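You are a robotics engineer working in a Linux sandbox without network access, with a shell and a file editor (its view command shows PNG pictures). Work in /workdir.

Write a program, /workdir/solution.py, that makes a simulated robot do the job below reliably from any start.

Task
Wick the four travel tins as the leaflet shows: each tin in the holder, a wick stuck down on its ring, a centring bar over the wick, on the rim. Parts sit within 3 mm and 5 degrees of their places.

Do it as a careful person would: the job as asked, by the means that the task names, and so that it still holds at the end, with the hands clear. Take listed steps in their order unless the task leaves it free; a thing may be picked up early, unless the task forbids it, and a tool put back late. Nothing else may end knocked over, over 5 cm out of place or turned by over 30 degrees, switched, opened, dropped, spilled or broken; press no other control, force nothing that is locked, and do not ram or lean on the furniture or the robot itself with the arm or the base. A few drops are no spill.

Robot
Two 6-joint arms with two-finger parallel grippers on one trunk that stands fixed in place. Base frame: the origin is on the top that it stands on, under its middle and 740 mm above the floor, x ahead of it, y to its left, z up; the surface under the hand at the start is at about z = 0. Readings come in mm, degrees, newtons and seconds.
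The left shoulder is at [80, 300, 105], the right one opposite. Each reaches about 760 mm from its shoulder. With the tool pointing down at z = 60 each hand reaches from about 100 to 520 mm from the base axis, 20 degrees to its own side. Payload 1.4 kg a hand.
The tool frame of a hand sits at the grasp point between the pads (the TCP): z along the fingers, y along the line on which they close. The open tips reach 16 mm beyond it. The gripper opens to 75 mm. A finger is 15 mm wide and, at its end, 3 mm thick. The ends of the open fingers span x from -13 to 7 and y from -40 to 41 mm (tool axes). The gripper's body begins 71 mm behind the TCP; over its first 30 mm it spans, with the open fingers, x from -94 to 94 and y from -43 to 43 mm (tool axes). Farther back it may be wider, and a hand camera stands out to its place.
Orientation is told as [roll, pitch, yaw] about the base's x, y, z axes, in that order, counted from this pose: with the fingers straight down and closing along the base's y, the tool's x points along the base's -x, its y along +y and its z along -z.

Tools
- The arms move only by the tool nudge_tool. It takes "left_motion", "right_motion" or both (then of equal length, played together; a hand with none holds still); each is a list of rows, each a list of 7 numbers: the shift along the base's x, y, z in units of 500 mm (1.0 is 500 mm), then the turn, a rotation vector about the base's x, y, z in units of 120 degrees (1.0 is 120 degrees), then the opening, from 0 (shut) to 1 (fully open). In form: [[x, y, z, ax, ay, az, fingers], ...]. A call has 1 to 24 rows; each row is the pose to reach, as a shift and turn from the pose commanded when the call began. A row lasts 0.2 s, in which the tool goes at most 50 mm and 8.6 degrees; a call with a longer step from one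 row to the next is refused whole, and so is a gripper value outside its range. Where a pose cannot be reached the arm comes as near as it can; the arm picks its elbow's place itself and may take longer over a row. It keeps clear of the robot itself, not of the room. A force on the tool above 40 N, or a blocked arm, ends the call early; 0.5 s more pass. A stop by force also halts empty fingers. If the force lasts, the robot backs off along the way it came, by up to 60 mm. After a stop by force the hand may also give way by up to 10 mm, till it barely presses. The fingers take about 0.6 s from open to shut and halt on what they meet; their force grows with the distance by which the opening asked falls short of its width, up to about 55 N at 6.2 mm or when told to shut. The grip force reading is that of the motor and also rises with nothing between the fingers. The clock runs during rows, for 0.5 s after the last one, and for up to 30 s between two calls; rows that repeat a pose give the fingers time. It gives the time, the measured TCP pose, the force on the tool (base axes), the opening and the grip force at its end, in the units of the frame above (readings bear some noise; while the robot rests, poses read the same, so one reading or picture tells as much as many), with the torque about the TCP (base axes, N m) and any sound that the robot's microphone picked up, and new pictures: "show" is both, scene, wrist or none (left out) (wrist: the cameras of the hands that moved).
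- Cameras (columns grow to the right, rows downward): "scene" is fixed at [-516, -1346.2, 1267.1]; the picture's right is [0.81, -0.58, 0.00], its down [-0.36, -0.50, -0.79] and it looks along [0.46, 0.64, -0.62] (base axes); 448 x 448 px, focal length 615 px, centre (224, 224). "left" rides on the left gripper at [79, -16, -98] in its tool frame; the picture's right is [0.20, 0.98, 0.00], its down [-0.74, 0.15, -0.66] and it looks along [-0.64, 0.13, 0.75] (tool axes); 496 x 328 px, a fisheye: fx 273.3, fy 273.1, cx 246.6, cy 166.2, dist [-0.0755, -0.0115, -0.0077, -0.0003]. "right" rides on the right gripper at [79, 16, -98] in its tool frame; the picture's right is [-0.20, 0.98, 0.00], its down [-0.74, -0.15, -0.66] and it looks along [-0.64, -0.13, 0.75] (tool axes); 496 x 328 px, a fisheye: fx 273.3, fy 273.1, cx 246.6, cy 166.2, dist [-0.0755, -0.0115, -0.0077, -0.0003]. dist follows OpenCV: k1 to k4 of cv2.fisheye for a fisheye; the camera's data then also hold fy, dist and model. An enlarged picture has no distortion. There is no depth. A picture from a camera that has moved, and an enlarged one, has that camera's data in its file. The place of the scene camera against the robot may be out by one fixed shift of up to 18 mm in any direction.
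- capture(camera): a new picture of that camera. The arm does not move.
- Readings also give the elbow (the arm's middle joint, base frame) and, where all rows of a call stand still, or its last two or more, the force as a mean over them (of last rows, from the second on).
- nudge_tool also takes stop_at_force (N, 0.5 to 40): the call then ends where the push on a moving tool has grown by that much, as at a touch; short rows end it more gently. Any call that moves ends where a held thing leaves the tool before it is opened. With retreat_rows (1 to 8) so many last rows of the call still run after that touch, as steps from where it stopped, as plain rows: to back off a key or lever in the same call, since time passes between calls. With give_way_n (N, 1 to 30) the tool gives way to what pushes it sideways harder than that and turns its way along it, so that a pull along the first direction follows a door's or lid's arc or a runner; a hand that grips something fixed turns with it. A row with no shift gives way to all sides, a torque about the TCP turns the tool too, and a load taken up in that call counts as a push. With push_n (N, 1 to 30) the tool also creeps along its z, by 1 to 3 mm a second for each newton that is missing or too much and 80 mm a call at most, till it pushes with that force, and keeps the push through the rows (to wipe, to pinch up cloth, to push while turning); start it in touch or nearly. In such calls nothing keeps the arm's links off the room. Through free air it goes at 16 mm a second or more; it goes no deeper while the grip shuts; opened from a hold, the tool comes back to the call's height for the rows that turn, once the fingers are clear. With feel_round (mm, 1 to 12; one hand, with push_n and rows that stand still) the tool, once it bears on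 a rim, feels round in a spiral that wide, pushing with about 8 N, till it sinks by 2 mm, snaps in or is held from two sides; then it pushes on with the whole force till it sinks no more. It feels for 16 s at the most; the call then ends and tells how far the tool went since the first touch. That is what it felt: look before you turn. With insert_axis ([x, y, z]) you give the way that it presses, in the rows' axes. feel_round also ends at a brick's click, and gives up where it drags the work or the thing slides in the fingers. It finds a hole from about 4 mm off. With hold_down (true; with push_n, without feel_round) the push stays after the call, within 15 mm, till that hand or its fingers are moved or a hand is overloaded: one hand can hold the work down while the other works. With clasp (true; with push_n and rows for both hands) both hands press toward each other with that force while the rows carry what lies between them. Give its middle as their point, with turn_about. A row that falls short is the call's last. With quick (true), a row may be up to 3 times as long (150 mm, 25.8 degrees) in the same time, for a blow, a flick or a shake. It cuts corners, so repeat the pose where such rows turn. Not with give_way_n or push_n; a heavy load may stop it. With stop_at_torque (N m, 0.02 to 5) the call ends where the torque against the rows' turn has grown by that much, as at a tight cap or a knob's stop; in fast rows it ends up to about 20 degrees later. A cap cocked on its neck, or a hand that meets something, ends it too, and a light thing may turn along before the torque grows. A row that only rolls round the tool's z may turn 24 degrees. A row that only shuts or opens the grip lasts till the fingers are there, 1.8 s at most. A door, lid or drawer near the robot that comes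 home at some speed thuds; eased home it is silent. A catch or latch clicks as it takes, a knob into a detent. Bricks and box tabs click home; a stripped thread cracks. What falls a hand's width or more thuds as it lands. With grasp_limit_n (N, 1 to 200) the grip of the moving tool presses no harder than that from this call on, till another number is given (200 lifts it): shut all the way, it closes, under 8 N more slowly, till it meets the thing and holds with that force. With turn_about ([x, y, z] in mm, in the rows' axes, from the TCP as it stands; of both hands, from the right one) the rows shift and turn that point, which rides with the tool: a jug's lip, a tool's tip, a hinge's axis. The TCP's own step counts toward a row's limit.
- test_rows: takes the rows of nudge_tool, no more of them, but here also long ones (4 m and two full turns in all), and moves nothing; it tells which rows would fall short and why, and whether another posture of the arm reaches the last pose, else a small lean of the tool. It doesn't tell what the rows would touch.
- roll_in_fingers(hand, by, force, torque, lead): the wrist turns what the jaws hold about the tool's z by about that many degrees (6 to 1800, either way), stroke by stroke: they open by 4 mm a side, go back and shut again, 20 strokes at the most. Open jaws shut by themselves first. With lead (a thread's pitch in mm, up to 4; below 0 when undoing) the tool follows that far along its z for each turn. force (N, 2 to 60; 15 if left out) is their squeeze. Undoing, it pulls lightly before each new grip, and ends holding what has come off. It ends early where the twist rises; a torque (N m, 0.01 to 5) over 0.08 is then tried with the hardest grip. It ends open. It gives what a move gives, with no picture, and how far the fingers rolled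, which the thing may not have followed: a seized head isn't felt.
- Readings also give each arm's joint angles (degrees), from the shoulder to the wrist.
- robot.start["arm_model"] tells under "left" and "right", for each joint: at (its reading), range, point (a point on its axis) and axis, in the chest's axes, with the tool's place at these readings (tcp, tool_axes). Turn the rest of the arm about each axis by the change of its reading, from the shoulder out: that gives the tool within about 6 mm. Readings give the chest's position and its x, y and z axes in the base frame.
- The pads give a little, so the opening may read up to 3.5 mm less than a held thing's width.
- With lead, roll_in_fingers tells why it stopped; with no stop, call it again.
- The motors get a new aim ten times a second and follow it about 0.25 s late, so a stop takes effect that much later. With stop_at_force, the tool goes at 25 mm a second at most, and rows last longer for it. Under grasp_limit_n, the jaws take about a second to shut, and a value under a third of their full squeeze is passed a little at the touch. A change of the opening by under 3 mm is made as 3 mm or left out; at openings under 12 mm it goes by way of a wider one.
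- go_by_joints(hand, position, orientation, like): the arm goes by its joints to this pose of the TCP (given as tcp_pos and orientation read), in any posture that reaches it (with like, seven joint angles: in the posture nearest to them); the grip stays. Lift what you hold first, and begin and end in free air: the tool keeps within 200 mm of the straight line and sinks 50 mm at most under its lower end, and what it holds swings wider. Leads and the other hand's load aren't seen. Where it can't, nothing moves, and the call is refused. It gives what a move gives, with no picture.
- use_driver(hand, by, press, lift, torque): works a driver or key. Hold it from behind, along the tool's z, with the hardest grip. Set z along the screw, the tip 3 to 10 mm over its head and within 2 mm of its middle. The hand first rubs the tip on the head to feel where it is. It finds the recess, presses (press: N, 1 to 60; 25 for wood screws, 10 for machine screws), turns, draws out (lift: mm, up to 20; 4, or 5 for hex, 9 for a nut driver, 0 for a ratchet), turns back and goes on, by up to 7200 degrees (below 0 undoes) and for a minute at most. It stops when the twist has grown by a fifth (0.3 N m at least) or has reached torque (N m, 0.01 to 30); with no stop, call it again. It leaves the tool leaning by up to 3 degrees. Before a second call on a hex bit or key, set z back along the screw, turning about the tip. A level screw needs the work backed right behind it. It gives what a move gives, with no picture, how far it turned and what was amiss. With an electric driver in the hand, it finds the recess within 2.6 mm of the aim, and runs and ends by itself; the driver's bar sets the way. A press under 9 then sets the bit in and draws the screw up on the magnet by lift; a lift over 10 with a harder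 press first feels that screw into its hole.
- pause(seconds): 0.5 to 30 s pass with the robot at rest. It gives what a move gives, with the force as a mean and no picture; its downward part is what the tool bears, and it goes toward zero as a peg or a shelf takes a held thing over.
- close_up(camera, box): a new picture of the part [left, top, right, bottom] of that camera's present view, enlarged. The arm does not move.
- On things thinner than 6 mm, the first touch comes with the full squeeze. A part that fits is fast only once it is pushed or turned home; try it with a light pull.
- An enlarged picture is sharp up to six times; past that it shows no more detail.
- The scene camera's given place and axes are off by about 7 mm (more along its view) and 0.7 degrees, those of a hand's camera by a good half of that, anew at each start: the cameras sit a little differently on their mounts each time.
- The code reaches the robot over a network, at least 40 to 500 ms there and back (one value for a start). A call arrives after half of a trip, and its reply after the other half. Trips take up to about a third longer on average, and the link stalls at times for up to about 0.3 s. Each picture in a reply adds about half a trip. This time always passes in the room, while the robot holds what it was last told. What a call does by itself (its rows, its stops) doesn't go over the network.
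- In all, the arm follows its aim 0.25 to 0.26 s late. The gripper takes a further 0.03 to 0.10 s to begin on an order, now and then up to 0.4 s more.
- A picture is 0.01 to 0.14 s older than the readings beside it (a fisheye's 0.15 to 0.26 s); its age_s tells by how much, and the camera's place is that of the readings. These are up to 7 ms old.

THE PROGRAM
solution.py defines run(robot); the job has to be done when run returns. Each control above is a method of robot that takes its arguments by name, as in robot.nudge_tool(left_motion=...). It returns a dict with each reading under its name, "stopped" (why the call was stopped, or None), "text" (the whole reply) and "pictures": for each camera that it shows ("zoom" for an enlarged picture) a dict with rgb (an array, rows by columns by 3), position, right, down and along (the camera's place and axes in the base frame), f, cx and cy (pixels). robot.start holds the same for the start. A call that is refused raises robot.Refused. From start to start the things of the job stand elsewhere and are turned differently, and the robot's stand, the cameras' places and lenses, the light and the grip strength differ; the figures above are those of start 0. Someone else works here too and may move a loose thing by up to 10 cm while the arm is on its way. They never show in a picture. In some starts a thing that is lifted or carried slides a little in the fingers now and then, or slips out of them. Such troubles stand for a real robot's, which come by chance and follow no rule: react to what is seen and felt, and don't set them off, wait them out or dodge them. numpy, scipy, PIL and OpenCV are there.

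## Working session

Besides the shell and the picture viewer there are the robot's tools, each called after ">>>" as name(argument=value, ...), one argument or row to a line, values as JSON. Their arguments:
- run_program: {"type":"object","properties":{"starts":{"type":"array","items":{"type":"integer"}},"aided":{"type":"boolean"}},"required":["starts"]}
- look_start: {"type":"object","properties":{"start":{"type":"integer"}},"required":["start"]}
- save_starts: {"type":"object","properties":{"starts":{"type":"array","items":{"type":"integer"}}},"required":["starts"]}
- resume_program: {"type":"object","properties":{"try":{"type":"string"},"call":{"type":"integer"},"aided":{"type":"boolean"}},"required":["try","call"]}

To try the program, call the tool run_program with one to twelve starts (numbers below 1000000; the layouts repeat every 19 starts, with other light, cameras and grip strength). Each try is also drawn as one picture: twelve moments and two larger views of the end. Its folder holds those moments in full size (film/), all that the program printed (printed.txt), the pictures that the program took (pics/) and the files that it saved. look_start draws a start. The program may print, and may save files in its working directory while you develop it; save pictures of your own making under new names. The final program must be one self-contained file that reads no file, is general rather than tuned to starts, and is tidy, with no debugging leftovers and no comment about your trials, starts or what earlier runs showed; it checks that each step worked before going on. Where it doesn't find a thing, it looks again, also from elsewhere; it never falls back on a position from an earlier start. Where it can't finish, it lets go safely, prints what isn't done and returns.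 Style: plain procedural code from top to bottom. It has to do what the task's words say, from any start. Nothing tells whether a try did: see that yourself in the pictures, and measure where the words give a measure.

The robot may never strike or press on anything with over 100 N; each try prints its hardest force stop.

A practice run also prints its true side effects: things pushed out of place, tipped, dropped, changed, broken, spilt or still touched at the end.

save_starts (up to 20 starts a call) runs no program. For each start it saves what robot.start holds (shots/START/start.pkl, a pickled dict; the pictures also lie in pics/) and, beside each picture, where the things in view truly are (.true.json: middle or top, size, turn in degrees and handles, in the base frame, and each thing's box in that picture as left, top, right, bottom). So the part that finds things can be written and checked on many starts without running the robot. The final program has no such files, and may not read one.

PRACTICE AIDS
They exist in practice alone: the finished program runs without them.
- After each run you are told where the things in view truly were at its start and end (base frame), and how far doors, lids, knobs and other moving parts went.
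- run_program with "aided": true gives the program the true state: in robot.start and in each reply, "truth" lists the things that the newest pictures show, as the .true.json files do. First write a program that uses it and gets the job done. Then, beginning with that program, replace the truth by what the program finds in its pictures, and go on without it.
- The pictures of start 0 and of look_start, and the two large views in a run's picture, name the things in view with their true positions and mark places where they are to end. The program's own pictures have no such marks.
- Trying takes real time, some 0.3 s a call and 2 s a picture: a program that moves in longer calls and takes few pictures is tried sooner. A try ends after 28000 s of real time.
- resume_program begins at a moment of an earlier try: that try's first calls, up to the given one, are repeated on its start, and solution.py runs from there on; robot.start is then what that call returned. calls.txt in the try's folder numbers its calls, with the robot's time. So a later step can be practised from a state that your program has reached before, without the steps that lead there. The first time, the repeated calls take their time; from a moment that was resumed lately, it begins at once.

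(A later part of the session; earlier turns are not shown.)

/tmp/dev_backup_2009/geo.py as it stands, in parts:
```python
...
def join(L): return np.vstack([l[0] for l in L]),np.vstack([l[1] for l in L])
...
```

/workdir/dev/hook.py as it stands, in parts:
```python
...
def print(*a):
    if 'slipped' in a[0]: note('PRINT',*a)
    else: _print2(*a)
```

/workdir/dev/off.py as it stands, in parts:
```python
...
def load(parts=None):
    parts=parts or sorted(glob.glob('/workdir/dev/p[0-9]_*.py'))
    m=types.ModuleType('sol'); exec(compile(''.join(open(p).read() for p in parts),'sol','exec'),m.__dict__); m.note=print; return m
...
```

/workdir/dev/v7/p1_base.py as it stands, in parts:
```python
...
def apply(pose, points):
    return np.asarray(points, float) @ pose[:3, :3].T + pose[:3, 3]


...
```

```bash
cd /workdir/runs; for d in 028_* 029_* 030_* 031_* 032_* 033_* 034_* 035_* 036_* 037_* 038_*; do echo "== $d"; cat $d/printed.txt | sed "s/' tin'/T/g; s/'wick'/W/g; s/\.0\b//g" | grep -v '^       \[' | cut -c1-150 | head -16; done; cat ../dev/g0.py
```

```text
== 028_start125
down 76.5 [320.7, -41.6, 75.9] 0.1 [(W, [318, -42, 55], 1), (T, [319, -40, 25], 0)]
   up [322.1, -40.6, 80.9] -0.9 [(W, [320, -41, 60], 1), (T, [319, -40, 25], 0)]
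down 75.5 [321.8, -41, 75.4] 3.7 [(W, [319, -41, 55], 1), (T, [319, -40, 25], 0)]
   up [322.2, -40.2, 79.4] -0.7 [(W, [320, -41, 58], 1), (T, [320, -39, 28], 1)]
down 75 [321.5, -40.8, 75] 11.1 [(W, [319, -41, 55], 0), (T, [319, -40, 25], 0)]
   up [321.7, -40.5, 78] 0 [(W, [319, -41, 57], 1), (T, [320, -40, 25], 0)]
down 74.5 [321.4, -40.5, 74.5] 11.2 [(W, [319, -41, 55], 1), (T, [320, -39, 25], 0)]
   up [320.7, -41, 76.7] -0.3 [(W, [319, -42, 56], 1), (T, [320, -39, 25], 0)]
down 74 [320.9, -41.4, 73.9] 16.5 [(W, [319, -42, 55], 1), (T, [320, -39, 25], 0)]
   up [321.1, -41, 75.2] 3.5 [(W, [319, -42, 55], 1), (T, [320, -39, 25], 0)]
== 029_start125
press 7 [321.1, -41.3, 75.2] [0, -0.7, 7.1] [(T, [319, -40, 25], 0), (W, [319, -42, 55], 1)]
   up [322.3, -40.7, 82] [-0.6, -0.3, -0.4] [(T, [319, -40, 25], 0), (W, [320, -41, 61], 1)]
press 2 [322.2, -41.1, 75.8] [0.8, 0.4, 3.7] [(T, [319, -40, 25], 0), (W, [319, -41, 55], 1)]
   up [322.1, -40.2, 80.8] [-0.1, 0.4, 0.4] [(T, [319, -40, 25], 0), (W, [320, -41, 60], 1)]
press 7 [321.4, -40.9, 75] [-0.1, 1, 8.1] [(T, [320, -39, 25], 0), (W, [319, -42, 55], 0)]
   up [320.8, -40.9, 80.6] [0.4, -0.8, -0.2] [(T, [320, -39, 25], 0), (W, [319, -42, 59], 1)]
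press 7 [320.3, -41.1, 74.9] [0.9, -0.6, 10] [(T, [320, -39, 25], 0), (W, [318, -42, 55], 1)]
   up [320.9, -39.9, 90] [0.5, 0.2, -1] [(T, [320, -39, 25], 0), (W, [319, -41, 69], 1)]
press 7 [320.4, -41.3, 75] [0.2, -0.2, 8.9] [(T, [320, -39, 25], 0), (W, [318, -42, 55], 1)]
   up [321.2, -41.2, 80.8] [-0.8, 0, -0.3] [(T, [320, -39, 25], 0), (W, [318, -42, 60], 1)]
press 12 [321.4, -40.8, 74.3] [-0.2, -2.2, 13.9] [(T, [320, -39, 25], 0), (W, [319, -41, 55], 1)]
   up [321.9, -41.4, 82.8] [-0.8, -1, -0.4] [(T, [320, -39, 25], 0), (W, [319, -41, 62], 1)]
== 030_start125
press 7 [321.1, -41.3, 75.2] [0, -0.7, 7.1] 1.6 [(T, [319, -40, 25], 0), (W, [319, -42, 55], 1)] 
fingers 24 [321.2, -40.9, 74] [-0.6, 0.1, 0.9] 23.7 [(T, [319, -40, 25], 0), (W, [319, -42, 55], 0)] 
fingers 0 [321.2, -40, 72.9] [0.1, 0.8, 1] 1.6 [(T, [319, -40, 25], 0), (W, [319, -42, 55], 1)] 
   up [321.7, -40.3, 75.4] [-1.4, -0.3, 0] 1.6 [(T, [319, -40, 25], 0), (W, [318, -42, 58], 1)] 
   up [322.1, -40.8, 79.1] [-1.2, -0.8, -1.2] 1.6 [(T, [319, -40, 25], 0), (W, [318, -42, 61], 1)] 
   up [321.5, -39.7, 81.1] [-0.5, -0.3, -0.2] 1.6 [(T, [319, -40, 25], 0), (W, [319, -42, 63], 1)] 
   up [321.5, -40.3, 84.1] [0.8, -0.3, -0.6] 1.6 [(T, [319, -40, 25], 0), (W, [318, -42, 66], 1)] 
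   up [322, -40.9, 87.1] [-0.1, 0, -0.2] 1.6 [(T, [319, -40, 25], 0), (W, [318, -42, 69], 1)] 
   up [322, -40.1, 90.1] [-1.3, 0.1, -0.3] 1.6 [(T, [319, -40, 25], 0), (W, [319, -42, 73], 1)] 
== 031_start125
centred [322.3, -38.5, 79.9] [0.2, -0.2, -1] 1.6 [(T, [319, -40, 25], 0), (W, [320, -40, 59], 1)] 
press 7 [322.8, -38.2, 75.1] [0.6, 0.1, 9.6] 1.6 [(T, [319, -40, 25], 0), (W, [321, -39, 55], 0)] 
   up [323, -38, 75.6] [0.4, -0.2, 4.1] 1.6 [(T, [320, -40, 25], 0), (W, [321, -39, 55], 1)] 
   up [323.3, -38.4, 76.8] [0.2, -0.1, -0.6] 1.6 [(T, [320, -39, 25], 0), (W, [321, -39, 56], 1)] 
   up [322.7, -37.9, 79.2] [0.3, -0.1, -0.1] 1.6 [(T, [320, -39, 25], 0), (W, [321, -39, 58], 1)] 
== 032_start125
[(78.2, 0.1), (76.2, 0.3), (75.7, 4)]
light 1.2 [322.5, -39.7, 75.7] [0, 0.9, 4] 1.6 [(T, [319, -40, 25], 0), (W, [320, -40, 55], 1)] 
   up [322.6, -39.3, 80] [-0.8, -1, -0.3] 1.6 [(T, [319, -40, 25], 0), (W, [320, -40, 59], 1)] 
[(79, -0.3), (77.6, 1.1), (75.6, 5.3)]
light 2 [322.4, -39.1, 75.6] [0.1, 0.9, 5.3] 1.6 [(T, [319, -40, 25], 0), (W, [320, -40, 55], 1)] 
   up [322.3, -38.9, 79.9] [-0.1, -0.4, 0] 1.6 [(T, [319, -40, 25], 0), (W, [320, -40, 59], 1)] 
[(78.9, 0.1), (76.7, -0.2), (76.1, 1.1), (76, 3.1)]
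light 2 [321.8, -39.6, 76] [0.5, 1, 3.1] 1.6 [(T, [319, -40, 25], 0), (W, [320, -41, 55], 1)] 
   up [322.8, -39.3, 79.8] [-0.3, -0.3, -0.8] 1.6 [(T, [319, -40, 25], 0), (W, [320, -40, 59], 1)] 
[(78.3, 0.4), (77, 0.4), (75.7, 3.8)]
light 3 [321.8, -39.3, 75.7] [0.1, 1.2, 3.8] 1.6 [(T, [319, -40, 25], 0), (W, [320, -40, 55], 1)] 
   up [320.8, -39.6, 80.3] [-0.2, 0, -0.8] 1.6 [(T, [319, -40, 25], 0), (W, [319, -41, 59], 1)] 
[(79.9, -0.1), (78.1, -0.3), (75.9, 1.6), (75.5, 4.7)]
light 4 [321.4, -40, 75.5] [0.4, 0.7, 4.7] 1.6 [(T, [319, -40, 25], 0), (W, [319, -41, 55], 1)] 
   up [321.3, -39.6, 79.4] [-0.3, -0.5, -0.1] 1.6 [(T, [320, -40, 25], 0), (W, [319, -41, 58], 1)] 
[(76.3, 1.2), (75.7, 1.2), (75.5, 4.1), (75.6, 5.8)]
== 033_start125
press 7 [322.4, -39.7, 74.9] [0.2, 0.3, 9.4] 1.6 [(T, [319, -40, 25], 0), (W, [320, -40, 55], 0)] 
fingers 24 [321.8, -40.1, 72.5] [-1.3, -0.3, 0.8] 23.7 [(T, [320, -40, 25], 0), (W, [321, -40, 55], 0)] 
near [317, -34.1, 82.5] [0.7, -0.1, 0.2] 23.7 [(T, [320, -40, 25], 0), (W, [321, -40, 55], 0)] 
lean 0 [312.8, -32, 83.1] [0.5, 0.1, 0.5] 23.7 [(T, [319, -40, 25], 0), (W, [319, -40, 55], 1)] 
lean 1 [310.3, -30.3, 82.9] [1.1, 1, 0.8] 23.7 [(T, [319, -40, 25], 0), (W, [317, -38, 55], 5)] 
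lean 2 [307.7, -27.3, 83] [-0.6, -0.4, -0.7] 23.7 [(T, [319, -40, 25], 0), (W, [315, -36, 56], 9)] 
lean 3 [304.8, -25.1, 82.1] [0, 0.4, 0.9] 23.7 [(T, [319, -40, 25], 0), (W, [313, -34, 56], 13)] 
lean 4 [302.8, -22, 83] [-0.2, -0.4, -0.1] 23.7 [(T, [319, -40, 25], 0), (W, [305, -28, 54], 25)] 
lean 5 [300, -19.8, 83] [-0.3, -0.5, -0.4] 23.7 [(T, [319, -40, 25], 0), (W, [304, -27, 53], 27)] 
lean 6 [297.6, -17.2, 83.1] [-1.7, -1, -0.8] 23.7 [(T, [319, -40, 25], 0), (W, [303, -26, 53], 29)] 
lean 7 [295.2, -15.2, 82.9] [0.3, -0.6, 0.3] 23.7 [(T, [319, -40, 25], 0), (W, [301, -25, 52], 32)] 
lean 8 [292.5, -13.2, 83.5] [1, 0.4, 0.4] 23.7 [(T, [319, -40, 25], 0), (W, [300, -24, 51], 34)] 
back [319.9, -36.5, 83.2] [-1, -0.4, -1.3] 23.7 [(T, [319, -40, 25], 0), (W, [321, -41, 55], 1)] 
== 034_start125
press 7 [322.4, -39.7, 74.9] [0.2, 0.3, 9.4] 1.6 [(T, [319, -40, 25], 0), (W, [320, -40, 55], 0)] 
fingers 24 [321.8, -40.1, 72.5] [-1.3, -0.3, 0.8] 23.7 [(T, [320, -40, 25], 0), (W, [321, -40, 55], 0)] 
tin held [321.6, -39.1, 43.8] [0.7, 0, 0] 57.3 [(T, [320, -40, 25], 0), (W, [321, -41, 55], 0)] 
lifted [322.5, -38.7, 113.2] [0.3, -0.3, -0.3] 57.3 [(T, [320, -39, 94], 0), (W, [321, -40, 124], 0)] 
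tipped [321.7, -39.4, 112.8] [0.5, 1.1, -0.6] 57.3 [(T, [322, -35, 95], 20), (W, [316, -43, 123], 20)] 
tipped [321.1, -39.8, 113.3] [0.7, 0.5, 0] 57.3 [(T, [325, -32, 99], 40), (W, [313, -47, 122], 40)] 
== 035_start125
press 7 [322.4, -39.7, 74.9] [0.2, 0.3, 9.4] 1.6 [(T, [319, -40, 25], 0), (W, [320, -40, 55], 0)] 
fingers 24 [321.8, -40.1, 72.5] [-1.3, -0.3, 0.8] 23.7 [(T, [320, -40, 25], 0), (W, [321, -40, 55], 0)] 
lean 0 [312.8, -31.5, 83] [0.7, -0.3, 0.9] 23.7 [(T, [319, -40, 25], 0), (W, [319, -39, 55], 2)] 
lean 1 [309.9, -29.7, 82.3] [0.9, -1.1, -0.2] 23.7 [(T, [319, -40, 25], 0), (W, [317, -38, 56], 5)] 
back [323, -39, 83.7] [-0.9, -0.5, -0.3] 23.7 [(T, [319, -40, 25], 0), (W, [320, -40, 55], 0)] 
fingers 24 [323, -39, 83.7] [-1, -0.1, -0.4] 23.7 [(T, [319, -40, 25], 0), (W, [320, -40, 55], 0)] 
tin held [322.8, -39.6, 43.8] [0.2, 0.2, 0.3] 57.3 [(T, [320, -40, 25], 0), (W, [321, -41, 55], 0)] 
lifted [322.8, -39.1, 111.8] [0.3, 0.5, -0.7] 57.3 [(T, [320, -40, 93], 0), (W, [322, -41, 123], 0)] 
tipped [322.4, -40, 112.5] [1.3, 1.6, -0.2] 57.3 [(T, [322, -36, 95], 19), (W, [299, -63, 109], 58)] 
tipped [322.5, -41, 112] [0.3, 0.1, 0.6] 57.3 [(T, [325, -33, 97], 39), (W, [301, -62, 98], 78)] 
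== 036_start125
press 7 [322.4, -39.7, 74.9] [0.2, 0.3, 9.4] 1.6 [(T, [319, -40, 25], 0), (W, [320, -40, 55], 0)] 
up [323.4, -39.1, 80.7] [1.1, -0.4, -1.2] 1.6 [(T, [320, -40, 25], 0), (W, [321, -40, 59], 1)] 
press 7 [322.1, -39.7, 75.2] [0.4, 0.4, 9.4] 1.6 [(T, [320, -39, 25], 0), (W, [320, -40, 55], 0)] 
fingers 24 [321.4, -40, 72.6] [-0.7, -0.6, -0.2] 23.7 [(T, [320, -39, 25], 0), (W, [320, -41, 55], 0)] 
tin held [321.6, -39.2, 43.8] [0.8, -0.2, 0.9] 57.2 [(T, [320, -40, 25], 0), (W, [321, -41, 55], 0)] 
lifted [321.7, -38.3, 113] [-0.5, -0.9, -0.7] 57.2 [(T, [320, -38, 94], 0), (W, [320, -40, 124], 0)] 
tipped [321.1, -40, 112.5] [0.6, 1.4, 0.6] 57.2 [(T, [321, -35, 95], 20), (W, [315, -44, 123], 20)] 
tipped [321.1, -39.7, 113.3] [0.4, 0.3, 0.4] 57.2 [(T, [325, -32, 99], 40), (W, [313, -47, 122], 40)] 
== 037_start125
press 7 [322.4, -39.7, 74.9] [0.2, 0.3, 9.4] 1.6 [(T, [319, -40, 25], 0), (W, [320, -40, 55], 0)] 
fingers 24 [321.8, -40.1, 72.5] [-1.3, -0.3, 0.8] 23.7 [(T, [320, -40, 25], 0), (W, [321, -40, 55], 0)] 
lean 0 [312.8, -31.5, 83] [0.7, -0.3, 0.9] 23.7 [(T, [319, -40, 25], 0), (W, [319, -39, 55], 2)] 
back [321.5, -40.4, 82.8] [-0.3, 0.3, 0.5] 23.7 [(T, [319, -40, 25], 0), (W, [320, -40, 55], 0)] 
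fingers 24 [321.5, -40.4, 82.7] [0.3, 0.8, 0.3] 23.7 [(T, [319, -40, 25], 0), (W, [320, -40, 55], 0)] 
tin held [322, -40.8, 44.5] [1.1, 0.3, 2.6] 57.3 [(T, [320, -41, 25], 0), (W, [321, -42, 55], 0)] 
lifted [322, -39.8, 112.3] [-0.1, -0.4, -1.2] 57.3 [(T, [320, -40, 93], 0), (W, [321, -41, 123], 0)] 
tipped [322.1, -41, 113.4] [0.5, 2, 0] 57.3 [(T, [323, -36, 95], 20), (W, [299, -63, 109], 58)] 
tipped [321.6, -40.6, 113] [1.2, 1.4, -0.4] 57.3 [(T, [325, -32, 98], 39), (W, [301, -61, 99], 78)] 
== 038_start125
press 20 [322.8, -39.2, 73.4] [-1.5, -2.5, 21.9] 1.7 [(T, [320, -39, 25], 0), (W, [321, -40, 55], 0)] 
fingers 24 [321.1, -39.8, 63.7] [0.2, 0.5, -0.1] 23.7 [(T, [320, -39, 25], 0), (W, [321, -40, 55], 0)] 
fingers 24 [321.9, -38.3, 71.9] [-0.6, 0.4, 0.5] 23.7 [(T, [320, -39, 25], 0), (W, [321, -40, 55], 0)] 
lean 0 [312.5, -31.6, 83.4] [1.2, 1.3, 0.3] 23.7 [(T, [320, -39, 25], 0), (W, [320, -39, 55], 2)] 
lean 1 [310.8, -29.3, 84.2] [1.3, 1.1, -0.2] 23.7 [(T, [320, -39, 25], 0), (W, [318, -37, 56], 5)] 
back [322.1, -38.5, 84.3] [-0.7, -0.9, 0.2] 23.7 [(T, [320, -39, 25], 0), (W, [321, -40, 55], 0)] 
fingers 24 [322.1, -38.5, 84.3] [-0.9, 0.5, -1.6] 23.7 [(T, [320, -39, 25], 0), (W, [321, -40, 55], 0)] 
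tin held [321.8, -38.7, 44.2] [-1, 0.7, 0.4] 57.2 [(T, [320, -39, 25], 1), (W, [320, -40, 55], 1)] 
lifted [322.1, -37.7, 113.4] [-0.8, -0.5, -2] 57.2 [(T, [320, -38, 95], 1), (W, [320, -39, 125], 1)] 
tipped [321, -38.5, 113.2] [0.1, 1.3, -0.3] 57.2 [(T, [321, -34, 95], 19), (W, [298, -61, 110], 57)] 
tipped [321.1, -38.9, 112.9] [0.1, 0.8, 1.1] 57.2 [(T, [324, -31, 98], 39), (W, [299, -60, 100], 77)] 
import numpy as np
def run(robot):
    h='right'; S={'o':0}
    def go(dz,dx=0,dy=0,n=2,ramp=False,**k):
        S['r']=robot.nudge_tool(right_motion=[[dx/500*f,dy/500*f,dz/500*f,0,0,0,S['o']] for f in (np.arange(1,n+1)/n if ramp else [1]*n)],**k); return S['r']
    def show(tag):
        r=S['r']; t=robot.capture(camera=h)['truth']
        s=sorted((x['name'][-4:],[int(v) for v in x['centre']],x['tilt']) for x in t if abs(x['centre'][1]+40)<50 and abs(x['centre'][0]-320)<50 and ('tin' in x['name'] or 'wick' in x['name']))
        extra=[l for l in r['text'].split('\n') if not l.startswith(('left_','right_','chest','clock','stop')) and 'joints allow' not in l and l.strip()]
        print(tag,r['right_tcp_pos'],r['right_wrist_force'],r['right_opening'],s,extra or '')
    def press(F):
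        for k in range(12):
            r=go(-2,n=3)

            if r['right_wrist_force'][2]>F: break
        show('press %g'%F)
    def fingers(w):
        S['o']=w/75; go(0,grasp_limit_n=30); show('fingers %g'%w)
    go(0)
```

```bash
cd /workdir/runs; grep -h -E "TRIAL|AUDIT|^[0-9]+ v.* (RES|EXP)" 040_start160/notes.txt | head -30; grep -c . 040_start160/printed.txt; tail -30 040_start160/printed.txt | cut -c1-200; sed -n '/dev only/,$p' 040_start160/solution.py | tail -70
```

```text
1878 v440 t2918 AUDIT 0 7/7/7 74/77/74 37
1904 v442 t2960 AUDIT 1 8/8/8 74/77/74 38
1925 v444 t2995 AUDIT 2 4/4/4 72/72/71 30
1949 v446 t3034 AUDIT 3 6/6/x 73/73/x 30
24
66 Trying again: the tin is not where it was.
392 Trying again: the wick is not seen in the fingers as it was taken.
523 Trying again: the wick is not seen in the fingers as it was taken.
733 Trying again: the wick is not seen in the fingers as it was taken.
841 Trying again: the wick is not seen in the fingers as it was taken.
950 Trying again: the wick is not where it was.
1235 Trying again: the wick is not seen in the fingers as it was taken.
1346 Trying again: the wick is not where it was.
1362 Trying again: the wick is not seen in the fingers as it was taken.
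1373 Trying again: the bar is not where it was.
1378 Trying again: the bar is not where it was.
1383 Trying again: the bar is not where it was.
1392 Trying again: the bar is not where it was.
1396 Trying again: the bar is not where it was.
1404 Trying again: the bar is not where it was.
1539 Trying again: the wick is not where it was.
1557 Trying again: the wick is not seen in the fingers as it was taken.
1669 Trying again: the wick is not where it was.
1684 Trying again: the wick is not seen in the fingers as it was taken.
1795 Trying again: the wick is not seen in the fingers as it was taken.
1862 Not done: the wick in pocket 1 may not be stuck down; the wick in pocket 2 may not be stuck down; the wick in pocket 3 may not be stuck down; pocket 4 has no bar.
OFF [[np.float64(0.2), np.float64(0.4), np.float64(0.2)], [np.float64(0.4), np.float64(0.4), np.float64(0.4)], [np.float64(0.2), np.float64(0.1), np.float64(0.3)], [np.float64(0.3), np.float64(0.6)]] 
AUDIT 74/77/74 d37 | 74/77/74 d38 | stuck | stuck
clock 3048.1 calls 1957 views 447 cpu 576
# dev only: tip each finished tin about its bar's long axis and read the true tilts
def audit():
    out=[]; _print('OFF',[[round(t['off'],1) for t in in_pocket(i).values()] for i in range(4)],'presses',sum('PLAN press' in n for n in _NOTES))
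    for index in range(4):
        th=in_pocket(index)
        if 'wick' not in th: out.append('-'); continue
        try:
            pose=shifted(seat('tin',index),[0,0,8]); plans=[]
            for hand in HANDS:
                c=grip_costs(hand,'tin',pose,others(index=index),60)+np.square((TILTS-5)/5)
                plans+=[(c[t,k],hand,TURNS[t],TILTS[k]) for t in (0,12) for k in range(len(TILTS))]
            _,hand,turned,tilt=min(plans); tool=grip_pose('tin',pose,turned,tilt)
            park(HANDS[hand=='left']); set_fingers(hand,75); travel(hand,shifted(tool,[0,0,85]))
            sight_holder(look(hand)); settle(hand,shifted(tool,[0,0,40]),1); move(hand,tool,15); settle(hand,tool,0.8)
            tin=th['tin']; tin['pose']=seat('tin',index); ARMS[hand]['opening']=0; play(hand,[read_pose(hand)]*2,grasp_limit_n=20)
            tin['grip']=inverse(true_pose(hand))@tin['pose']; ARMS[hand]['held']=tin
            WORLD['things']=[t for t in WORLD['things'] if t['pocket']!=index or t is tin]; tin['pocket']=None
            move(hand,shifted(true_pose(hand),[0,0,20]),5); move(hand,shifted(true_pose(hand),[0,0,110]),20)
            def truth():
                T=call('capture',camera=hand)['truth']; p=tin['pose'][:3,3]
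                near={k:[t for t in T if n in t['name'] and np.linalg.norm(np.array(t['centre'])-p)<85] for k,n in (('tin','travel tin'),('wick','tabbed'),('bar','centring'))}
                return {k:v[0] if v else None for k,v in near.items()}
            a=posture(hand,about_base(hand,260,-55,200,0,0))[0][0]; a[5]=read_angles(hand)[5]; a[3]=np.clip(a[3]-tilt*np.cos(np.radians(a[5])),-85,85); swing(hand,a)
            t0=truth()
            C=np.array([[*a[:3],x,y,z] for x in range(-80,80,3) for y in range(60,121,6) for z in range(-110,111,10)]); P=true_poses(hand,C,ARMS[hand]['errors'])@tin['grip']
            cost=abs(P[:,2,2]-np.cos(np.radians(72)))*3+abs(P[:,2,0])*3+abs(C-a).sum(1)/2000; b=C[cost.argmin()]
            m=a.copy(); m[4:]=b[4:]; swing(hand,m); swing(hand,b); call('pause',seconds=1); t1=truth()
            def show(t): return '/'.join('x' if v is None else str(v['tilt']) for v in t.values())
            d=None if not(t1['tin'] and t1['wick']) else round(float(np.linalg.norm(np.array(t1['tin']['centre'])-t1['wick']['centre'])))
            look_closer(hand,apply(tin['pose'],cylinder(40,0,95)))
            out.append('stuck' if d and d<33 and abs(t1['tin']['tilt']-t1['wick']['tilt'])<3 else f"{show(t1)} d{d}"); note('AUDIT',index,show(t0),show(t1),d)
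            swing(hand,m); swing(hand,a); set_down(hand)
        except Setback as s:
            out.append(str(s)); 
            try: free_hands()
            except Setback: pass
    _print('AUDIT',' | '.join(out))
_report=report
def report():
    _report(); audit(); withdraw()
```

```bash
cd /workdir/dev; export OMP_NUM_THREADS=1 OPENBLAS_NUM_THREADS=1; cat var3.py var4.py var5.py; grep -n '"wick": {' -A4 p4_measure.py; grep -n "TILTS\|TURNS =" p5_plan.py | head -3
cat > an3.py <<'E'
import json,pickle,sys,glob,numpy as np
from scipy.spatial.transform import Rotation as R
from scipy.stats import mannwhitneyu
rows=[]
for d in sorted(sum((glob.glob('../runs/'+a+'_*') for a in sys.argv[1:]),[])):
    try: TT=json.load(open(d+'/trials.json'))
    except FileNotFoundError: continue
    D=pickle.load(open(d+'/log.pkl','rb')); L=D['log']; prev={}
    for t in TT:
        b=t['t1']; 
        if None in b[:2] or t['v'] in('N','ctl'): continue
        ok=abs(b[1]-b[0])<2; calls=[(n,ar,r) for n,ar,r in L[t['n0']:t['n1']] if n=='nudge_tool']
        h='left' if 'left_motion' in calls[-1][1] else 'right'
        js=[i for i,c in enumerate(calls) if c[2][h+'_opening']<6]
        if not js: continue
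        j=max(js); p,q,c0=calls[j][2],calls[j+1][2],calls[0][2]
        yaw=R.from_euler('z',p[h+'_orientation'][2],degrees=True).inv()
        F=yaw.apply(p[h+'_wrist_force']); T=yaw.apply(p[h+'_ft_torque']); rel=yaw.apply(np.array(q[h+'_tcp_pos'])-p[h+'_tcp_pos']); mv=yaw.apply(np.array(p[h+'_tcp_pos'])-c0[h+'_tcp_pos'])
        si=[r for r in D['recs'] if r['tag']=='sits' and r['kind']=='wick' and t['n0']<r['n']<=t['n1']]
        if not si: continue
        si=si[-1]; e=yaw.apply(si['args'][1]); ln=yaw.apply(np.degrees(si['pose'][:3,2]))
        pr=[r for r in D['recs'] if r['tag']=='press' and r['n']==t['n0']]; e0=yaw.apply(pr[-1]['args'][0][:3]) if pr else np.full(3,np.nan)
        Fm=max(c[2][h+'_wrist_force'][2] for c in calls)
        f=dict(run=d[8:11],ok=ok,v=t['v'],d=t.get('d',0),S=int(d[-3:]),res=b[1]-b[0],t0=t['t0'],off=np.hypot(*e[:2]),Fz=F[2],Fm=Fm,ff=p[h+'_finger_force'],op=p[h+'_opening'],left=h=='left',prev=prev.get(t['index'],0.5),k=t['k'],index=t['index'],relz=rel[2],mvz=mv[2],
          F=F,T=T,rel=rel,mv=mv,e=e,e0=e0,ln=ln,ori=np.array(p[h+'_orientation']),pos=np.array(p[h+'_tcp_pos']),J=np.array(p[h+'_joint angles']),dJ=np.array(p[h+'_joint angles'])-c0[h+'_joint angles'],dJ2=np.array(q[h+'_joint angles'])-p[h+'_joint angles'],offs=t['offs'],n0=t['n0'])
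        rows.append(f); prev[t['index']]=ok
pickle.dump(rows,open('/tmp/rows3.pkl','wb'))
E
python3 an3.py 045 046 047 048 049
python3 - <<'E'
import pickle,numpy as np,collections as C
R=pickle.load(open('/tmp/rows3.pkl','rb'))
g=C.defaultdict(list)
for r in R: g[r['run'],r['v']].append(r)
for k,v in sorted(g.items()): print(k,sum(r['ok'] for r in v),len(v),'F %.1f ff %.1f'%(np.median([r['Fm'] for r in v]),np.median([r['ff'] for r in v])))
print(C.Counter((r['ok'],r['t0'][1]-r['t0'][0] if None not in r['t0'][:2] else None) for r in R))
E
```

```text
NTRIALS=56
def choose(k): return dict(v='NACLMGS'[k%7])
def method(hand,w,place,tool,index):
    v=VAR['v']
    def go(dz,n=3,**k): return play(hand,[shifted(read_pose(hand),[0,0,dz])]*n,**k)[hand+'_wrist_force'][2]
    if v=='N': return
    for _ in range(2 if v=='G' else 1):
        close_on(hand,w); held=true_pose(hand)@w['grip']; w['pocket']=index
        if v=='S': play(hand,[shifted(read_pose(hand),[0,0,-z]) for z in np.arange(1,21)*0.3])
        else: lower(hand,held,(4,4,2) if v in 'LM' else (),8)
        if v in 'CM': go(0,5,grasp_limit_n=4); play(hand,[shifted(read_pose(hand),[0,0,-z]) for z in (1.5,3,4.5,6,6)])
        elif v!='S': stick_down(hand)
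        ARMS[hand]['held']=None; set_fingers(hand,24)
        if v=='G': settle(hand,tool,1)
NTRIALS=24
_o=int(_rng.integers(4))
def choose(k): return dict(v='PQRT'[(k+k//4+_o)%4])
def method(hand,w,place,tool,index):
    v=VAR['v']
    def ramp(depth,n,**k): play(hand,[shifted(read_pose(hand),[0,0,-z]) for z in np.linspace(0,depth,n+1)[1:]],**k)
    ARMS[hand]['opening']=0; play(hand,[read_pose(hand)]*3,grasp_limit_n=dict(P=1,Q=2,R=4,T=4)[v])
    ramp(7 if v=='T' else 11,10)
    if v=='T': ramp(3,6,grasp_limit_n=1)
    set_fingers(hand,24)
NTRIALS=32
def choose(k): return dict(v='ctl' if last.get(k%4) and lastv[k%4]!='ctl' else 'TY'[_rng.integers(2)])
def method(hand,w,place,tool,index):
    v=VAR['v']
    def ramp(depth,n,**k): play(hand,[shifted(read_pose(hand),[0,0,-z]) for z in np.linspace(0,depth,n+1)[1:]],**k)
    ARMS[hand]['opening']=0; play(hand,[read_pose(hand)]*3,grasp_limit_n=4)
    ramp(7,10)
    if v=='Y': call('pause',seconds=10)
    else: ramp(3,6,grasp_limit_n=1)
    set_fingers(hand,24)
70:    "wick": {"edges": wick_edges, "spot": spot_wicks,
71-             "bodies": [cylinder(TAB_RADIUS, 0, TAB_TOP, 8), *(cylinder(WICK_RADIUS, z, z + 22.5, 3) for z in (0, 22.5, 45, 67.5))],
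72-             "blocks": [(0, 0, 3, WICK_LENGTH)], "opening": 24, "width": (0.6, 4), "tips": 53, "tilt": 11,
73-             "period": 15, "seat": POCKET_FLOOR + TIN_FLOOR, "gaps": (55, 8, 0)},
74-    "bar": {"edges": bar_edges, "spot": spot_bars,
5:TURNS, TILTS = np.arange(0, 360, 15), np.array([-20, -10, 0, 6, 11, 17, 23, 29, 35])
111:        return np.full((len(TURNS), len(TILTS)), NO_WAY)
112:    tools = np.array([grip_pose(kind, pose, turned, tilt) for turned in TURNS for tilt in TILTS])
('045', 'A') 1 6 F 10.4 ff 29.3
('045', 'B') 2 5 F 4.0 ff 29.1
('045', 'C') 5 6 F 11.8 ff 6.1
('045', 'D') 2 4 F 8.1 ff 6.7
('045', 'E') 3 7 F 9.9 ff 28.9
('045', 'F') 2 5 F 21.6 ff 29.1
('046', 'A') 5 8 F 9.9 ff 29.1
('046', 'C') 7 8 F 12.1 ff 6.2
('046', 'G') 6 8 F 11.0 ff 29.6
('046', 'L') 5 8 F 10.7 ff 29.6
('046', 'M') 7 8 F 12.8 ff 6.3
('046', 'S') 5 8 F 12.9 ff 29.2
('047', 'P') 21 29 F 7.2 ff 4.3
('047', 'Q') 22 30 F 8.1 ff 4.7
('047', 'R') 23 29 F 8.2 ff 4.7
('047', 'T') 26 31 F 11.3 ff 4.2
('048', 'T') 27 33 F 10.2 ff 4.5
('048', 'Y') 27 33 F 9.2 ff 6.4
('049', 'V') 43 69 F 6.2 ff 6.7
('049', 'W') 29 74 F 0.9 ff 0.1
Counter({(True, 0): 261, (False, 0): 119, (False, 1): 10, (True, 1): 5, (False, -1): 3, (False, 2): 3, (True, -1): 2, (False, 15): 1, (False, 4): 1, (False, 3): 1, (False, 13): 1, (False, 50): 1, (False, 12): 1})
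```

```bash
cd /workdir/dev; export OMP_NUM_THREADS=1 OPENBLAS_NUM_THREADS=1; python3 - <<'E'
import pickle,numpy as np,collections as C
from scipy.stats import mannwhitneyu
np.set_printoptions(precision=1,suppress=True,linewidth=200)
R=pickle.load(open('/tmp/rows3.pkl','rb'))
R=[r for r in R if r['ff']<12 and r['Fm']>6 and r['run']>'046']
ok=np.array([r['ok'] for r in R]); print(ok.sum(),len(ok))
g=C.defaultdict(list)
for r in R: g[r['S'],r['index'],r['left']].append(r)
for k,v in sorted(g.items()): print(k,''.join('.' if r['ok'] else 'X' for r in v).ljust(16),np.median([r['ori'] for r in v],0),np.median([r['mv'] for r in v],0),np.median([r['rel'] for r in v],0),np.median([r['F'] for r in v],0))
print()
for r in R:
    if not r['ok']: print(r['run'],r['v'],r['S'],r['index'],'L' if r['left'] else 'R','t0',r['t0'],r['res'],'e0',r['e0'][:2],'e',r['e'][:2],'ln',r['ln'][:2],'mv',r['mv'],'rel',r['rel'],'F',r['F'],r['offs'][1:])
E
```

```text
186 227
(160, 0, False) .......X......   [ -0.9 -10.7  71.5] [-0.4 -0.3 -5. ] [-0.3  0.7 -2.5] [ 0.2 -0.2  8.6]
(160, 1, False) ..........X      [ -1. -11.  86.] [-0.1 -0.1 -7.2] [ 0.1  1.  -2.7] [-0.4  0.3  8.4]
(160, 2, False) .X........       [ -1.1 -11.5  86.4] [-0.1  0.  -6.9] [-0.5  0.6 -3. ] [ 0.1 -0.   8.6]
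(160, 3, False) .....XXXX...     [ -0.9 -12.   86.2] [ 0.1 -0.3 -5.4] [-0.8  0.8 -3.5] [-0.   0.   8.1]
(161, 0, False) ....             [  2.4 -12.3 -77.8] [ 0.1 -0.  -7.8] [-0.1 -1.  -2.2] [-0.1 -0.   8.3]
(161, 1, False) X                [ -2.  -11.6  72.7] [ 0.6 -0.2 -6.9] [-0.3  0.   0.1] [-1.2  0.2  5.4]
(161, 2, False) XX..             [ -1.9 -12.1  87.7] [-0.2  0.  -7.5] [-0.1  0.1 -1. ] [0.  0.5 7.2]
(163, 0, False) ...X.......      [ -0.4  -9.5 -71.5] [-0.2 -0.2 -7.5] [-0.  -0.4 -1.9] [-0.  -0.2  7.6]
(163, 1, False) XX....X......    [  0.1 -12.1  78. ] [ 0.2  0.2 -4.6] [-0.3  0.4 -2. ] [ 0.2 -0.3  7.7]
(163, 2, False) .....            [  0.1 -12.2  93.1] [ 0.   0.1 -3. ] [-0.3  0.5 -2. ] [ 0.6 -1.   7.8]
(163, 3, False) X..X..XX         [  0.2 -12.3  93. ] [-0.  -0.1 -6.1] [-0.2  0.5 -2.6] [ 0.4 -0.5  6.8]
(163, 3, True) XXXX             [ -2.8 -19.1 -74. ] [ 2.3  0.4 -5.2] [-1.8 -0.3 -4.1] [-0.5 -0.1  7. ]
(164, 0, False) .X.............  [ -3.2  -9.7 -73.6] [-0.2 -0.  -6.9] [ 0.2 -0.6 -2.7] [0.2 0.2 8.7]
(164, 1, False) .X...XX......... [ 2.5 -9.4 75. ] [-0.3 -0.1 -7.1] [ 0.   0.8 -2. ] [ 0.1 -0.3  7.7]
(164, 2, False) ....X......      [ 2.1 -9.  75.5] [ 0.2  0.1 -6.4] [-0.5  0.4 -2.2] [0.1 0.  7.3]
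(164, 3, False) .........X       [ 1.5 -8.7 75.2] [ 0.3 -0.  -5.3] [-0.5  0.3 -3.1] [-0.1 -0.1  7.9]
(166, 1, False) X...             [ 4.2 -9.4 73.2] [-0.1  0.1 -8. ] [-0.1  0.5 -2.1] [ 0.2 -0.5  7.2]
(166, 2, False) ......           [ 3.8 -8.8 73.7] [-0.1 -0.1 -7.8] [-0.4  0.3 -2.5] [-0.3 -0.1  6.4]
(166, 3, False) X                [ 3.  -7.9 73.7] [ 0.6  0.5 -6.2] [-0.1  0.3 -3.8] [-1.5  0.4  5.9]
(167, 0, False) ............     [  2.8  -8.9 -77. ] [-0.6 -0.  -6.4] [ 0.1 -0.3 -2.1] [0.2 0.  8.3]
(167, 1, False) .....X........   [  0.3 -14.3  73.3] [ 0.2  0.1 -4.5] [-0.2  0.3 -2.3] [0.1 0.  8.7]
(167, 2, False) ............     [  0.5 -14.4  88.2] [ 0.1 -0.  -6.1] [-0.3  0.1 -2.6] [0.1 0.1 8.9]
(167, 3, True) X.X.X...X...     [  5.4 -15.7 -94.8] [ 0.2 -0.  -3.9] [-0.3 -0.  -3.9] [-0.4  0.2  8.2]
(171, 1, False) XXX.             [  1.3 -11.8  74.3] [ 0.2 -0.1 -1. ] [-0.1 -0.1  0.4] [ 0.3 -0.4  8.1]
(171, 2, False) ..               [  1.1 -11.8  89. ] [-0.3 -0.7 -2.2] [-0.2  0.5 -1.1] [ 0.6 -0.2  9.3]
(171, 3, False) ..               [  1.6 -11.8  89.1] [-0.6 -0.7 -1.8] [-0.   0.1  0.4] [ 0.7 -0.6  8.2]
(171, 3, True) X                [  2.5 -17.7 -77.4] [-0.2  0.2 -1.5] [0.2 0.2 1.7] [0.3 0.6 7.8]
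(173, 0, False) ..               [  1.7 -12.1 -74.4] [-0.2  0.3 -0.9] [-0.1  0.1  0.4] [0.2 0.7 8.8]
(173, 1, False) .X.X.            [ -2.5 -11.9  76.7] [ 0.5  0.1 -0.9] [-0.3 -0.1  0.5] [-0.1 -0.6  7.9]
(173, 3, True) .                [  0.5 -14.9 -88.8] [ 0.3 -0.2 -2.6] [-0.4 -0.4 -1.5] [0.2 0.9 6.9]

047 R 160 2 R t0 [1, 1, 1] -3 e0 [-1.1 -0.3] e [0.8 0.2] ln [ 0.1 -0.5] mv [ 0.1  0.1 -7. ] rel [-0.5  0.2 -3.4] F [-0.2  0.1  9.2] [0.27, 0.41]
047 T 160 3 R t0 [0, 0, 0] -4 e0 [-0.8 -0.6] e [ 0.2 -0.1] ln [ 0.4 -0.4] mv [ 0.3 -0.6 -5.4] rel [-0.6  0.9 -3.8] F [ 0.4 -0.6  8.1] [0.12, 0.75]
047 T 161 1 R t0 [0, 0, 0] -4 e0 [-1.6 -0.4] e [-0.4 -1. ] ln [ 0.2 -0.5] mv [ 0.6 -0.2 -6.9] rel [-0.3  0.   0.1] F [-1.2  0.2  5.4] [0.34, 0.54]
047 Q 161 2 R t0 [0, 0, 0] -4 e0 [-2.1 -0.9] e [-0.6 -0.8] ln [ 0.4 -0.5] mv [ 0.3  0.1 -6. ] rel [-0.1 -0.4  1. ] F [-0.7  0.6  7.7] [0.32, 2.35]
047 R 161 2 R t0 [0, 1, 0] -2 e0 [0. 0.] e [-1.6  1.4] ln [-0.3 -0.2] mv [-0.2  0.2 -8.3] rel [-0.2 -0.1  0.1] F [-0.3 -0.6  7. ] [0.71, 0.91]
047 T 163 1 R t0 [0, 0, 0] -3 e0 [-0.9 -0.5] e [ 0.6 -1.7] ln [-0.2 -0.4] mv [ 0.2  0.5 -7.1] rel [-0.4  0.4 -1.5] F [ 0.9 -0.3  7.4] [0.59, 0.64]
047 Q 163 3 R t0 [1, 1, 1] -7 e0 [-1.1 -0.7] e [-0.8 -0.8] ln [-0.  -0.4] mv [ 0.5  0.2 -6.6] rel [-0.3  0.6 -2.8] F [-0.2  0.8  6.5] [0.35, 0.76]
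047 Q 163 0 R t0 [0, 0, 0] -7 e0 [-1.3 -0.8] e [ 0.4 -0.9] ln [ 0.1 -0.3] mv [ 0.3  0.4 -8.1] rel [-0.1 -0.3 -1.2] F [ 0.3 -0.4  6.6] [0.31, 1.62]
047 R 163 1 R t0 [1, 1, 1] -3 e0 [-1.2 -1.2] e [-0.9 -0.6] ln [-0.1 -0.3] mv [ 0.3 -0.4 -8.3] rel [-0.7  1.  -1.8] F [ 0.9 -0.8  7.3] [0.37, 0.42]
047 Q 163 3 L t0 [1, 1, 1] -3 e0 [-0.7 -0.4] e [ 0.5 -2. ] ln [-0.1  0.8] mv [ 2.7  0.6 -4.9] rel [-2.2 -0.3 -6.5] F [-1.4 -1.4  7.8] [0.68, 2.0]
047 R 163 3 L t0 [1, 1, 1] -9 e0 [0.3 1.1] e [0.5 1.3] ln [0.6 0.6] mv [ 3.3  0.2 -6.8] rel [-0.8 -0.4 -2.5] F [ 0.4 -0.3  6.5] [0.48, 1.76]
047 T 164 0 R t0 [0, 0, 0] -3 e0 [0.  0.4] e [1.3 1.7] ln [0.3 0. ] mv [-0.5 -0.  -8.2] rel [ 0.9 -1.  -1.1] F [-0.3 -0.9  6.6] [0.71, 0.4]
047 P 164 1 R t0 [0, 0, 0] -6 e0 [-0.5  0. ] e [ 0.2 -1. ] ln [ 0.3 -0.6] mv [-0.5 -0.4 -8.4] rel [-0.3  1.1 -2.1] F [0.2 1.8 7.1] [0.34, 0.44]
047 P 164 1 R t0 [0, 0, 0] -4 e0 [-3.1 -1.5] e [-4.1 -2.3] ln [ 0.3 -0.5] mv [ 0.3  0.6 -8.1] rel [ 0.3  0.9 -1.8] F [-0.6 -0.5  6.5] [1.56, 1.57]
047 Q 166 1 R t0 [1, 1, 1] -3 e0 [-0.1  0.2] e [-0.4  0.9] ln [ 0.3 -0.4] mv [-0.2  0.4 -7.4] rel [-0.2  0.6 -2.8] F [-1.  -0.8  7.2] [0.33, 0.54]
047 T 166 3 R t0 [1, 1, 1] -2 e0 [-1.3 -1.3] e [-0.5 -0.5] ln [-0.1 -0.1] mv [ 0.6  0.5 -6.2] rel [-0.1  0.3 -3.8] F [-1.5  0.4  5.9] [0.25, 0.31]
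047 R 167 3 L t0 [1, 1, 1] -6 e0 [-0.3  0.7] e [-0.8  0.6] ln [0.2 0.3] mv [ 0.1 -0.3 -4.9] rel [-0.4 -0.3 -6.7] F [-0.2  0.5  8.2] [0.33, 0.38]
047 P 167 3 L t0 [1, 1, 1] -5 e0 [ 0.8 -0.2] e [1.6 1.1] ln [0.3 0.1] mv [ 1.9 -0.  -5. ] rel [-0.7  0.1 -4.9] F [ 1.4  0.4 10.3] [0.65, 0.41]
047 R 167 3 L t0 [1, 1, 1] -5 e0 [0. 0.] e [3.  1.2] ln [0.4 0.6] mv [ 0.6  0.2 -4. ] rel [-1.  -1.1 -4.2] F [-0.9 -0.4  8.2] [1.09, 1.42]
047 Q 167 1 R t0 [1, 1, 1] -5 e0 [-1.3 -0.7] e [-0.7 -0.5] ln [0.1 0.1] mv [-1.2 -0.3 -7.5] rel [-0.2 -0.4 -3.4] F [0.4 0.2 8.1] [0.28, 0.76]
048 T 160 3 R t0 [0, 1, 0] -7 e0 [-0.8 -1.3] e [-0.  -2.7] ln [ 0.3 -0.6] mv [-0.2 -0.4 -5.3] rel [-0.8  1.3 -2.5] F [-0.9  0.6  8.2] [0.89, 0.5]
048 Y 160 3 R t0 [1, 1, 1] -2 e0 [-2.5  0.4] e [-1.6  1.8] ln [ 0.8 -0.7] mv [-0.2 -0.3 -1.5] rel [-0.9  0.9 -3.7] F [ 0.6  0.1 12.2] [0.8, 0.87]
048 Y 160 0 R t0 [0, 0, 0] -2 e0 [-1.5 -1.1] e [-1.9 -0.4] ln [ 1.1 -0.2] mv [-0.1  0.2 -3.8] rel [-0.3  0.7 -2.4] F [0.5 1.3 8.6] [0.64, 0.29]
048 T 160 3 R t0 [1, 1, 1] -4 e0 [-2.2 -2. ] e [-0.7  1.1] ln [-0.4 -1.1] mv [ 0.1 -0.1 -5.1] rel [-0.6  0.6 -3.3] F [-1.   0.6  5.6] [0.44, 0.75]
048 Y 163 3 R t0 [2, 2, 2] -4 e0 [-0.7 -1. ] e [-0.6 -1.5] ln [-0.1 -0.8] mv [ 0.   0.  -2.1] rel [-0.1  0.2 -3.6] F [ 0.6 -0.5 10.8] [0.55, 0.69]
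048 T 163 1 R t0 [1, 1, 1] -5 e0 [-0.8 -0.7] e [-0.4 -0.8] ln [ 0.2 -0.5] mv [ 0.3 -0.  -6.6] rel [ 0.2  0.  -2.1] F [0.2 0.  6.1] [0.31, 0.46]
048 Y 163 3 R t0 [0, 1, 0] -5 e0 [-2.5 -0. ] e [-0.6 -0.7] ln [-0.1 -0.8] mv [ 0.1  0.4 -3.9] rel [-0.2 -0.3 -2.4] F [ 0.4 -0.1  6.6] [0.3, 0.93]
048 T 163 3 L t0 [1, 2, 1] -5 e0 [-2.4  0.2] e [1.1 0.5] ln [ 0.5 -0.1] mv [ 1.9  1.4 -5.4] rel [-1.8 -0.6 -4.4] F [1.4 0.5 7.4] [0.4, 2.25]
048 T 163 3 L t0 [1, 1, 1] -4 e0 [1.  0.8] e [1.5 0.2] ln [-0.4  0.8] mv [ 1.8  0.1 -4.4] rel [-1.7 -0.1 -3.8] F [-1.6  0.   6.3] [0.49, 2.47]
048 T 164 1 R t0 [0, 0, 0] -4 e0 [ 0.  -0.6] e [-0.1 -1. ] ln [ 0.4 -0.4] mv [-0.8 -0.2 -7.3] rel [-0.   0.5 -2.5] F [-0.4 -0.6  7.2] [0.32, 0.29]
048 Y 164 2 R t0 [1, 1, 1] -3 e0 [-1.2 -0.3] e [-0.3 -1.7] ln [ 0.4 -0.3] mv [ 0.2 -0.  -4.2] rel [-0.4  0.  -2.4] F [ 0.1 -0.   6.1] [0.58, 0.28]
048 Y 167 3 L t0 [0, 0, 0] -2 e0 [0.  0.7] e [-0.1 -0.7] ln [0.4 0.6] mv [-0.5 -0.3 -1.5] rel [-0.   0.4 -2.9] F [-0.6  0.2  8.3] [0.24, 0.57]
049 W 160 1 R t0 [1, 1, 1] -2 e0 [-0.9 -2.1] e [-0.5 -2.1] ln [-1.7 -0.2] mv [-0.3  0.4 -4. ] rel [-0.8  1.  -3.1] F [-0.5  1.  10.7] [0.72, 1.13]
049 V 163 3 R t0 [1, 1, 1] -3 e0 [-2.1 -0.6] e [-0.7 -0.7] ln [-0.2 -0.6] mv [-0.1 -0.4 -0.9] rel [-0.6  0.7 -2. ] F [ 1.  -0.9  8.8] [0.33, 0.28]
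049 W 164 3 R t0 [1, 3, 1] -7 e0 [0. 0.] e [-0.8 -0.6] ln [0.2 0.6] mv [-0.6  0.  -2.7] rel [-0.8  0.9 -3.5] F [ 0.1 -1.2 10.8] [0.32, 0.81]
049 V 171 1 R t0 [0, 0, 0] -4 e0 [-1.3 -1.4] e [-0.7 -0.7] ln [-0.2 -0.1] mv [ 0.1 -0.1 -0.5] rel [-0.2 -0.2  0.5] F [ 0.3 -0.7  6.2] [0.56, 0.13]
049 V 171 1 R t0 [0, 0, 0] -2 e0 [-1.8 -1.5] e [-0.8 -0.7] ln [-1.2 -0.3] mv [-0.3 -0.4 -1.1] rel [0.  0.2 0.2] F [0.3 0.4 8.9] [0.71, 0.13]
049 W 171 1 R t0 [0, 0, 0] -4 e0 [-2.4 -0.8] e [-1.4 -2.1] ln [-1.2 -0.4] mv [ 0.5 -0.1 -3.3] rel [-0.4 -0.1  0.2] F [ 0.1  0.  10.6] [1.14, 0.43]
049 V 171 3 L t0 [1, 4, 1] -11 e0 [0.3 0.1] e [ 1.1 -0.1] ln [1.  0.1] mv [-0.2  0.2 -1.5] rel [0.2 0.2 1.7] F [0.3 0.6 7.8] [0.36, 1.3]
049 V 173 1 R t0 [0, 0, 0] -2 e0 [-0.9 -0.2] e [-1.  -0.6] ln [ 1.1 -0.1] mv [ 0.5  0.1 -0.7] rel [-0.3 -0.1  0. ] F [ 0.  -0.9  7.9] [0.39, 0.38]
049 V 173 1 R t0 [0, 1, 0] -6 e0 [-2.4 -0.4] e [-0.7 -1.2] ln [-0.4 -0.4] mv [ 0.6 -0.1 -0.9] rel [-0.2 -0.1  0.5] F [-0.1  0.8  6.1] [0.46, 0.6]
```

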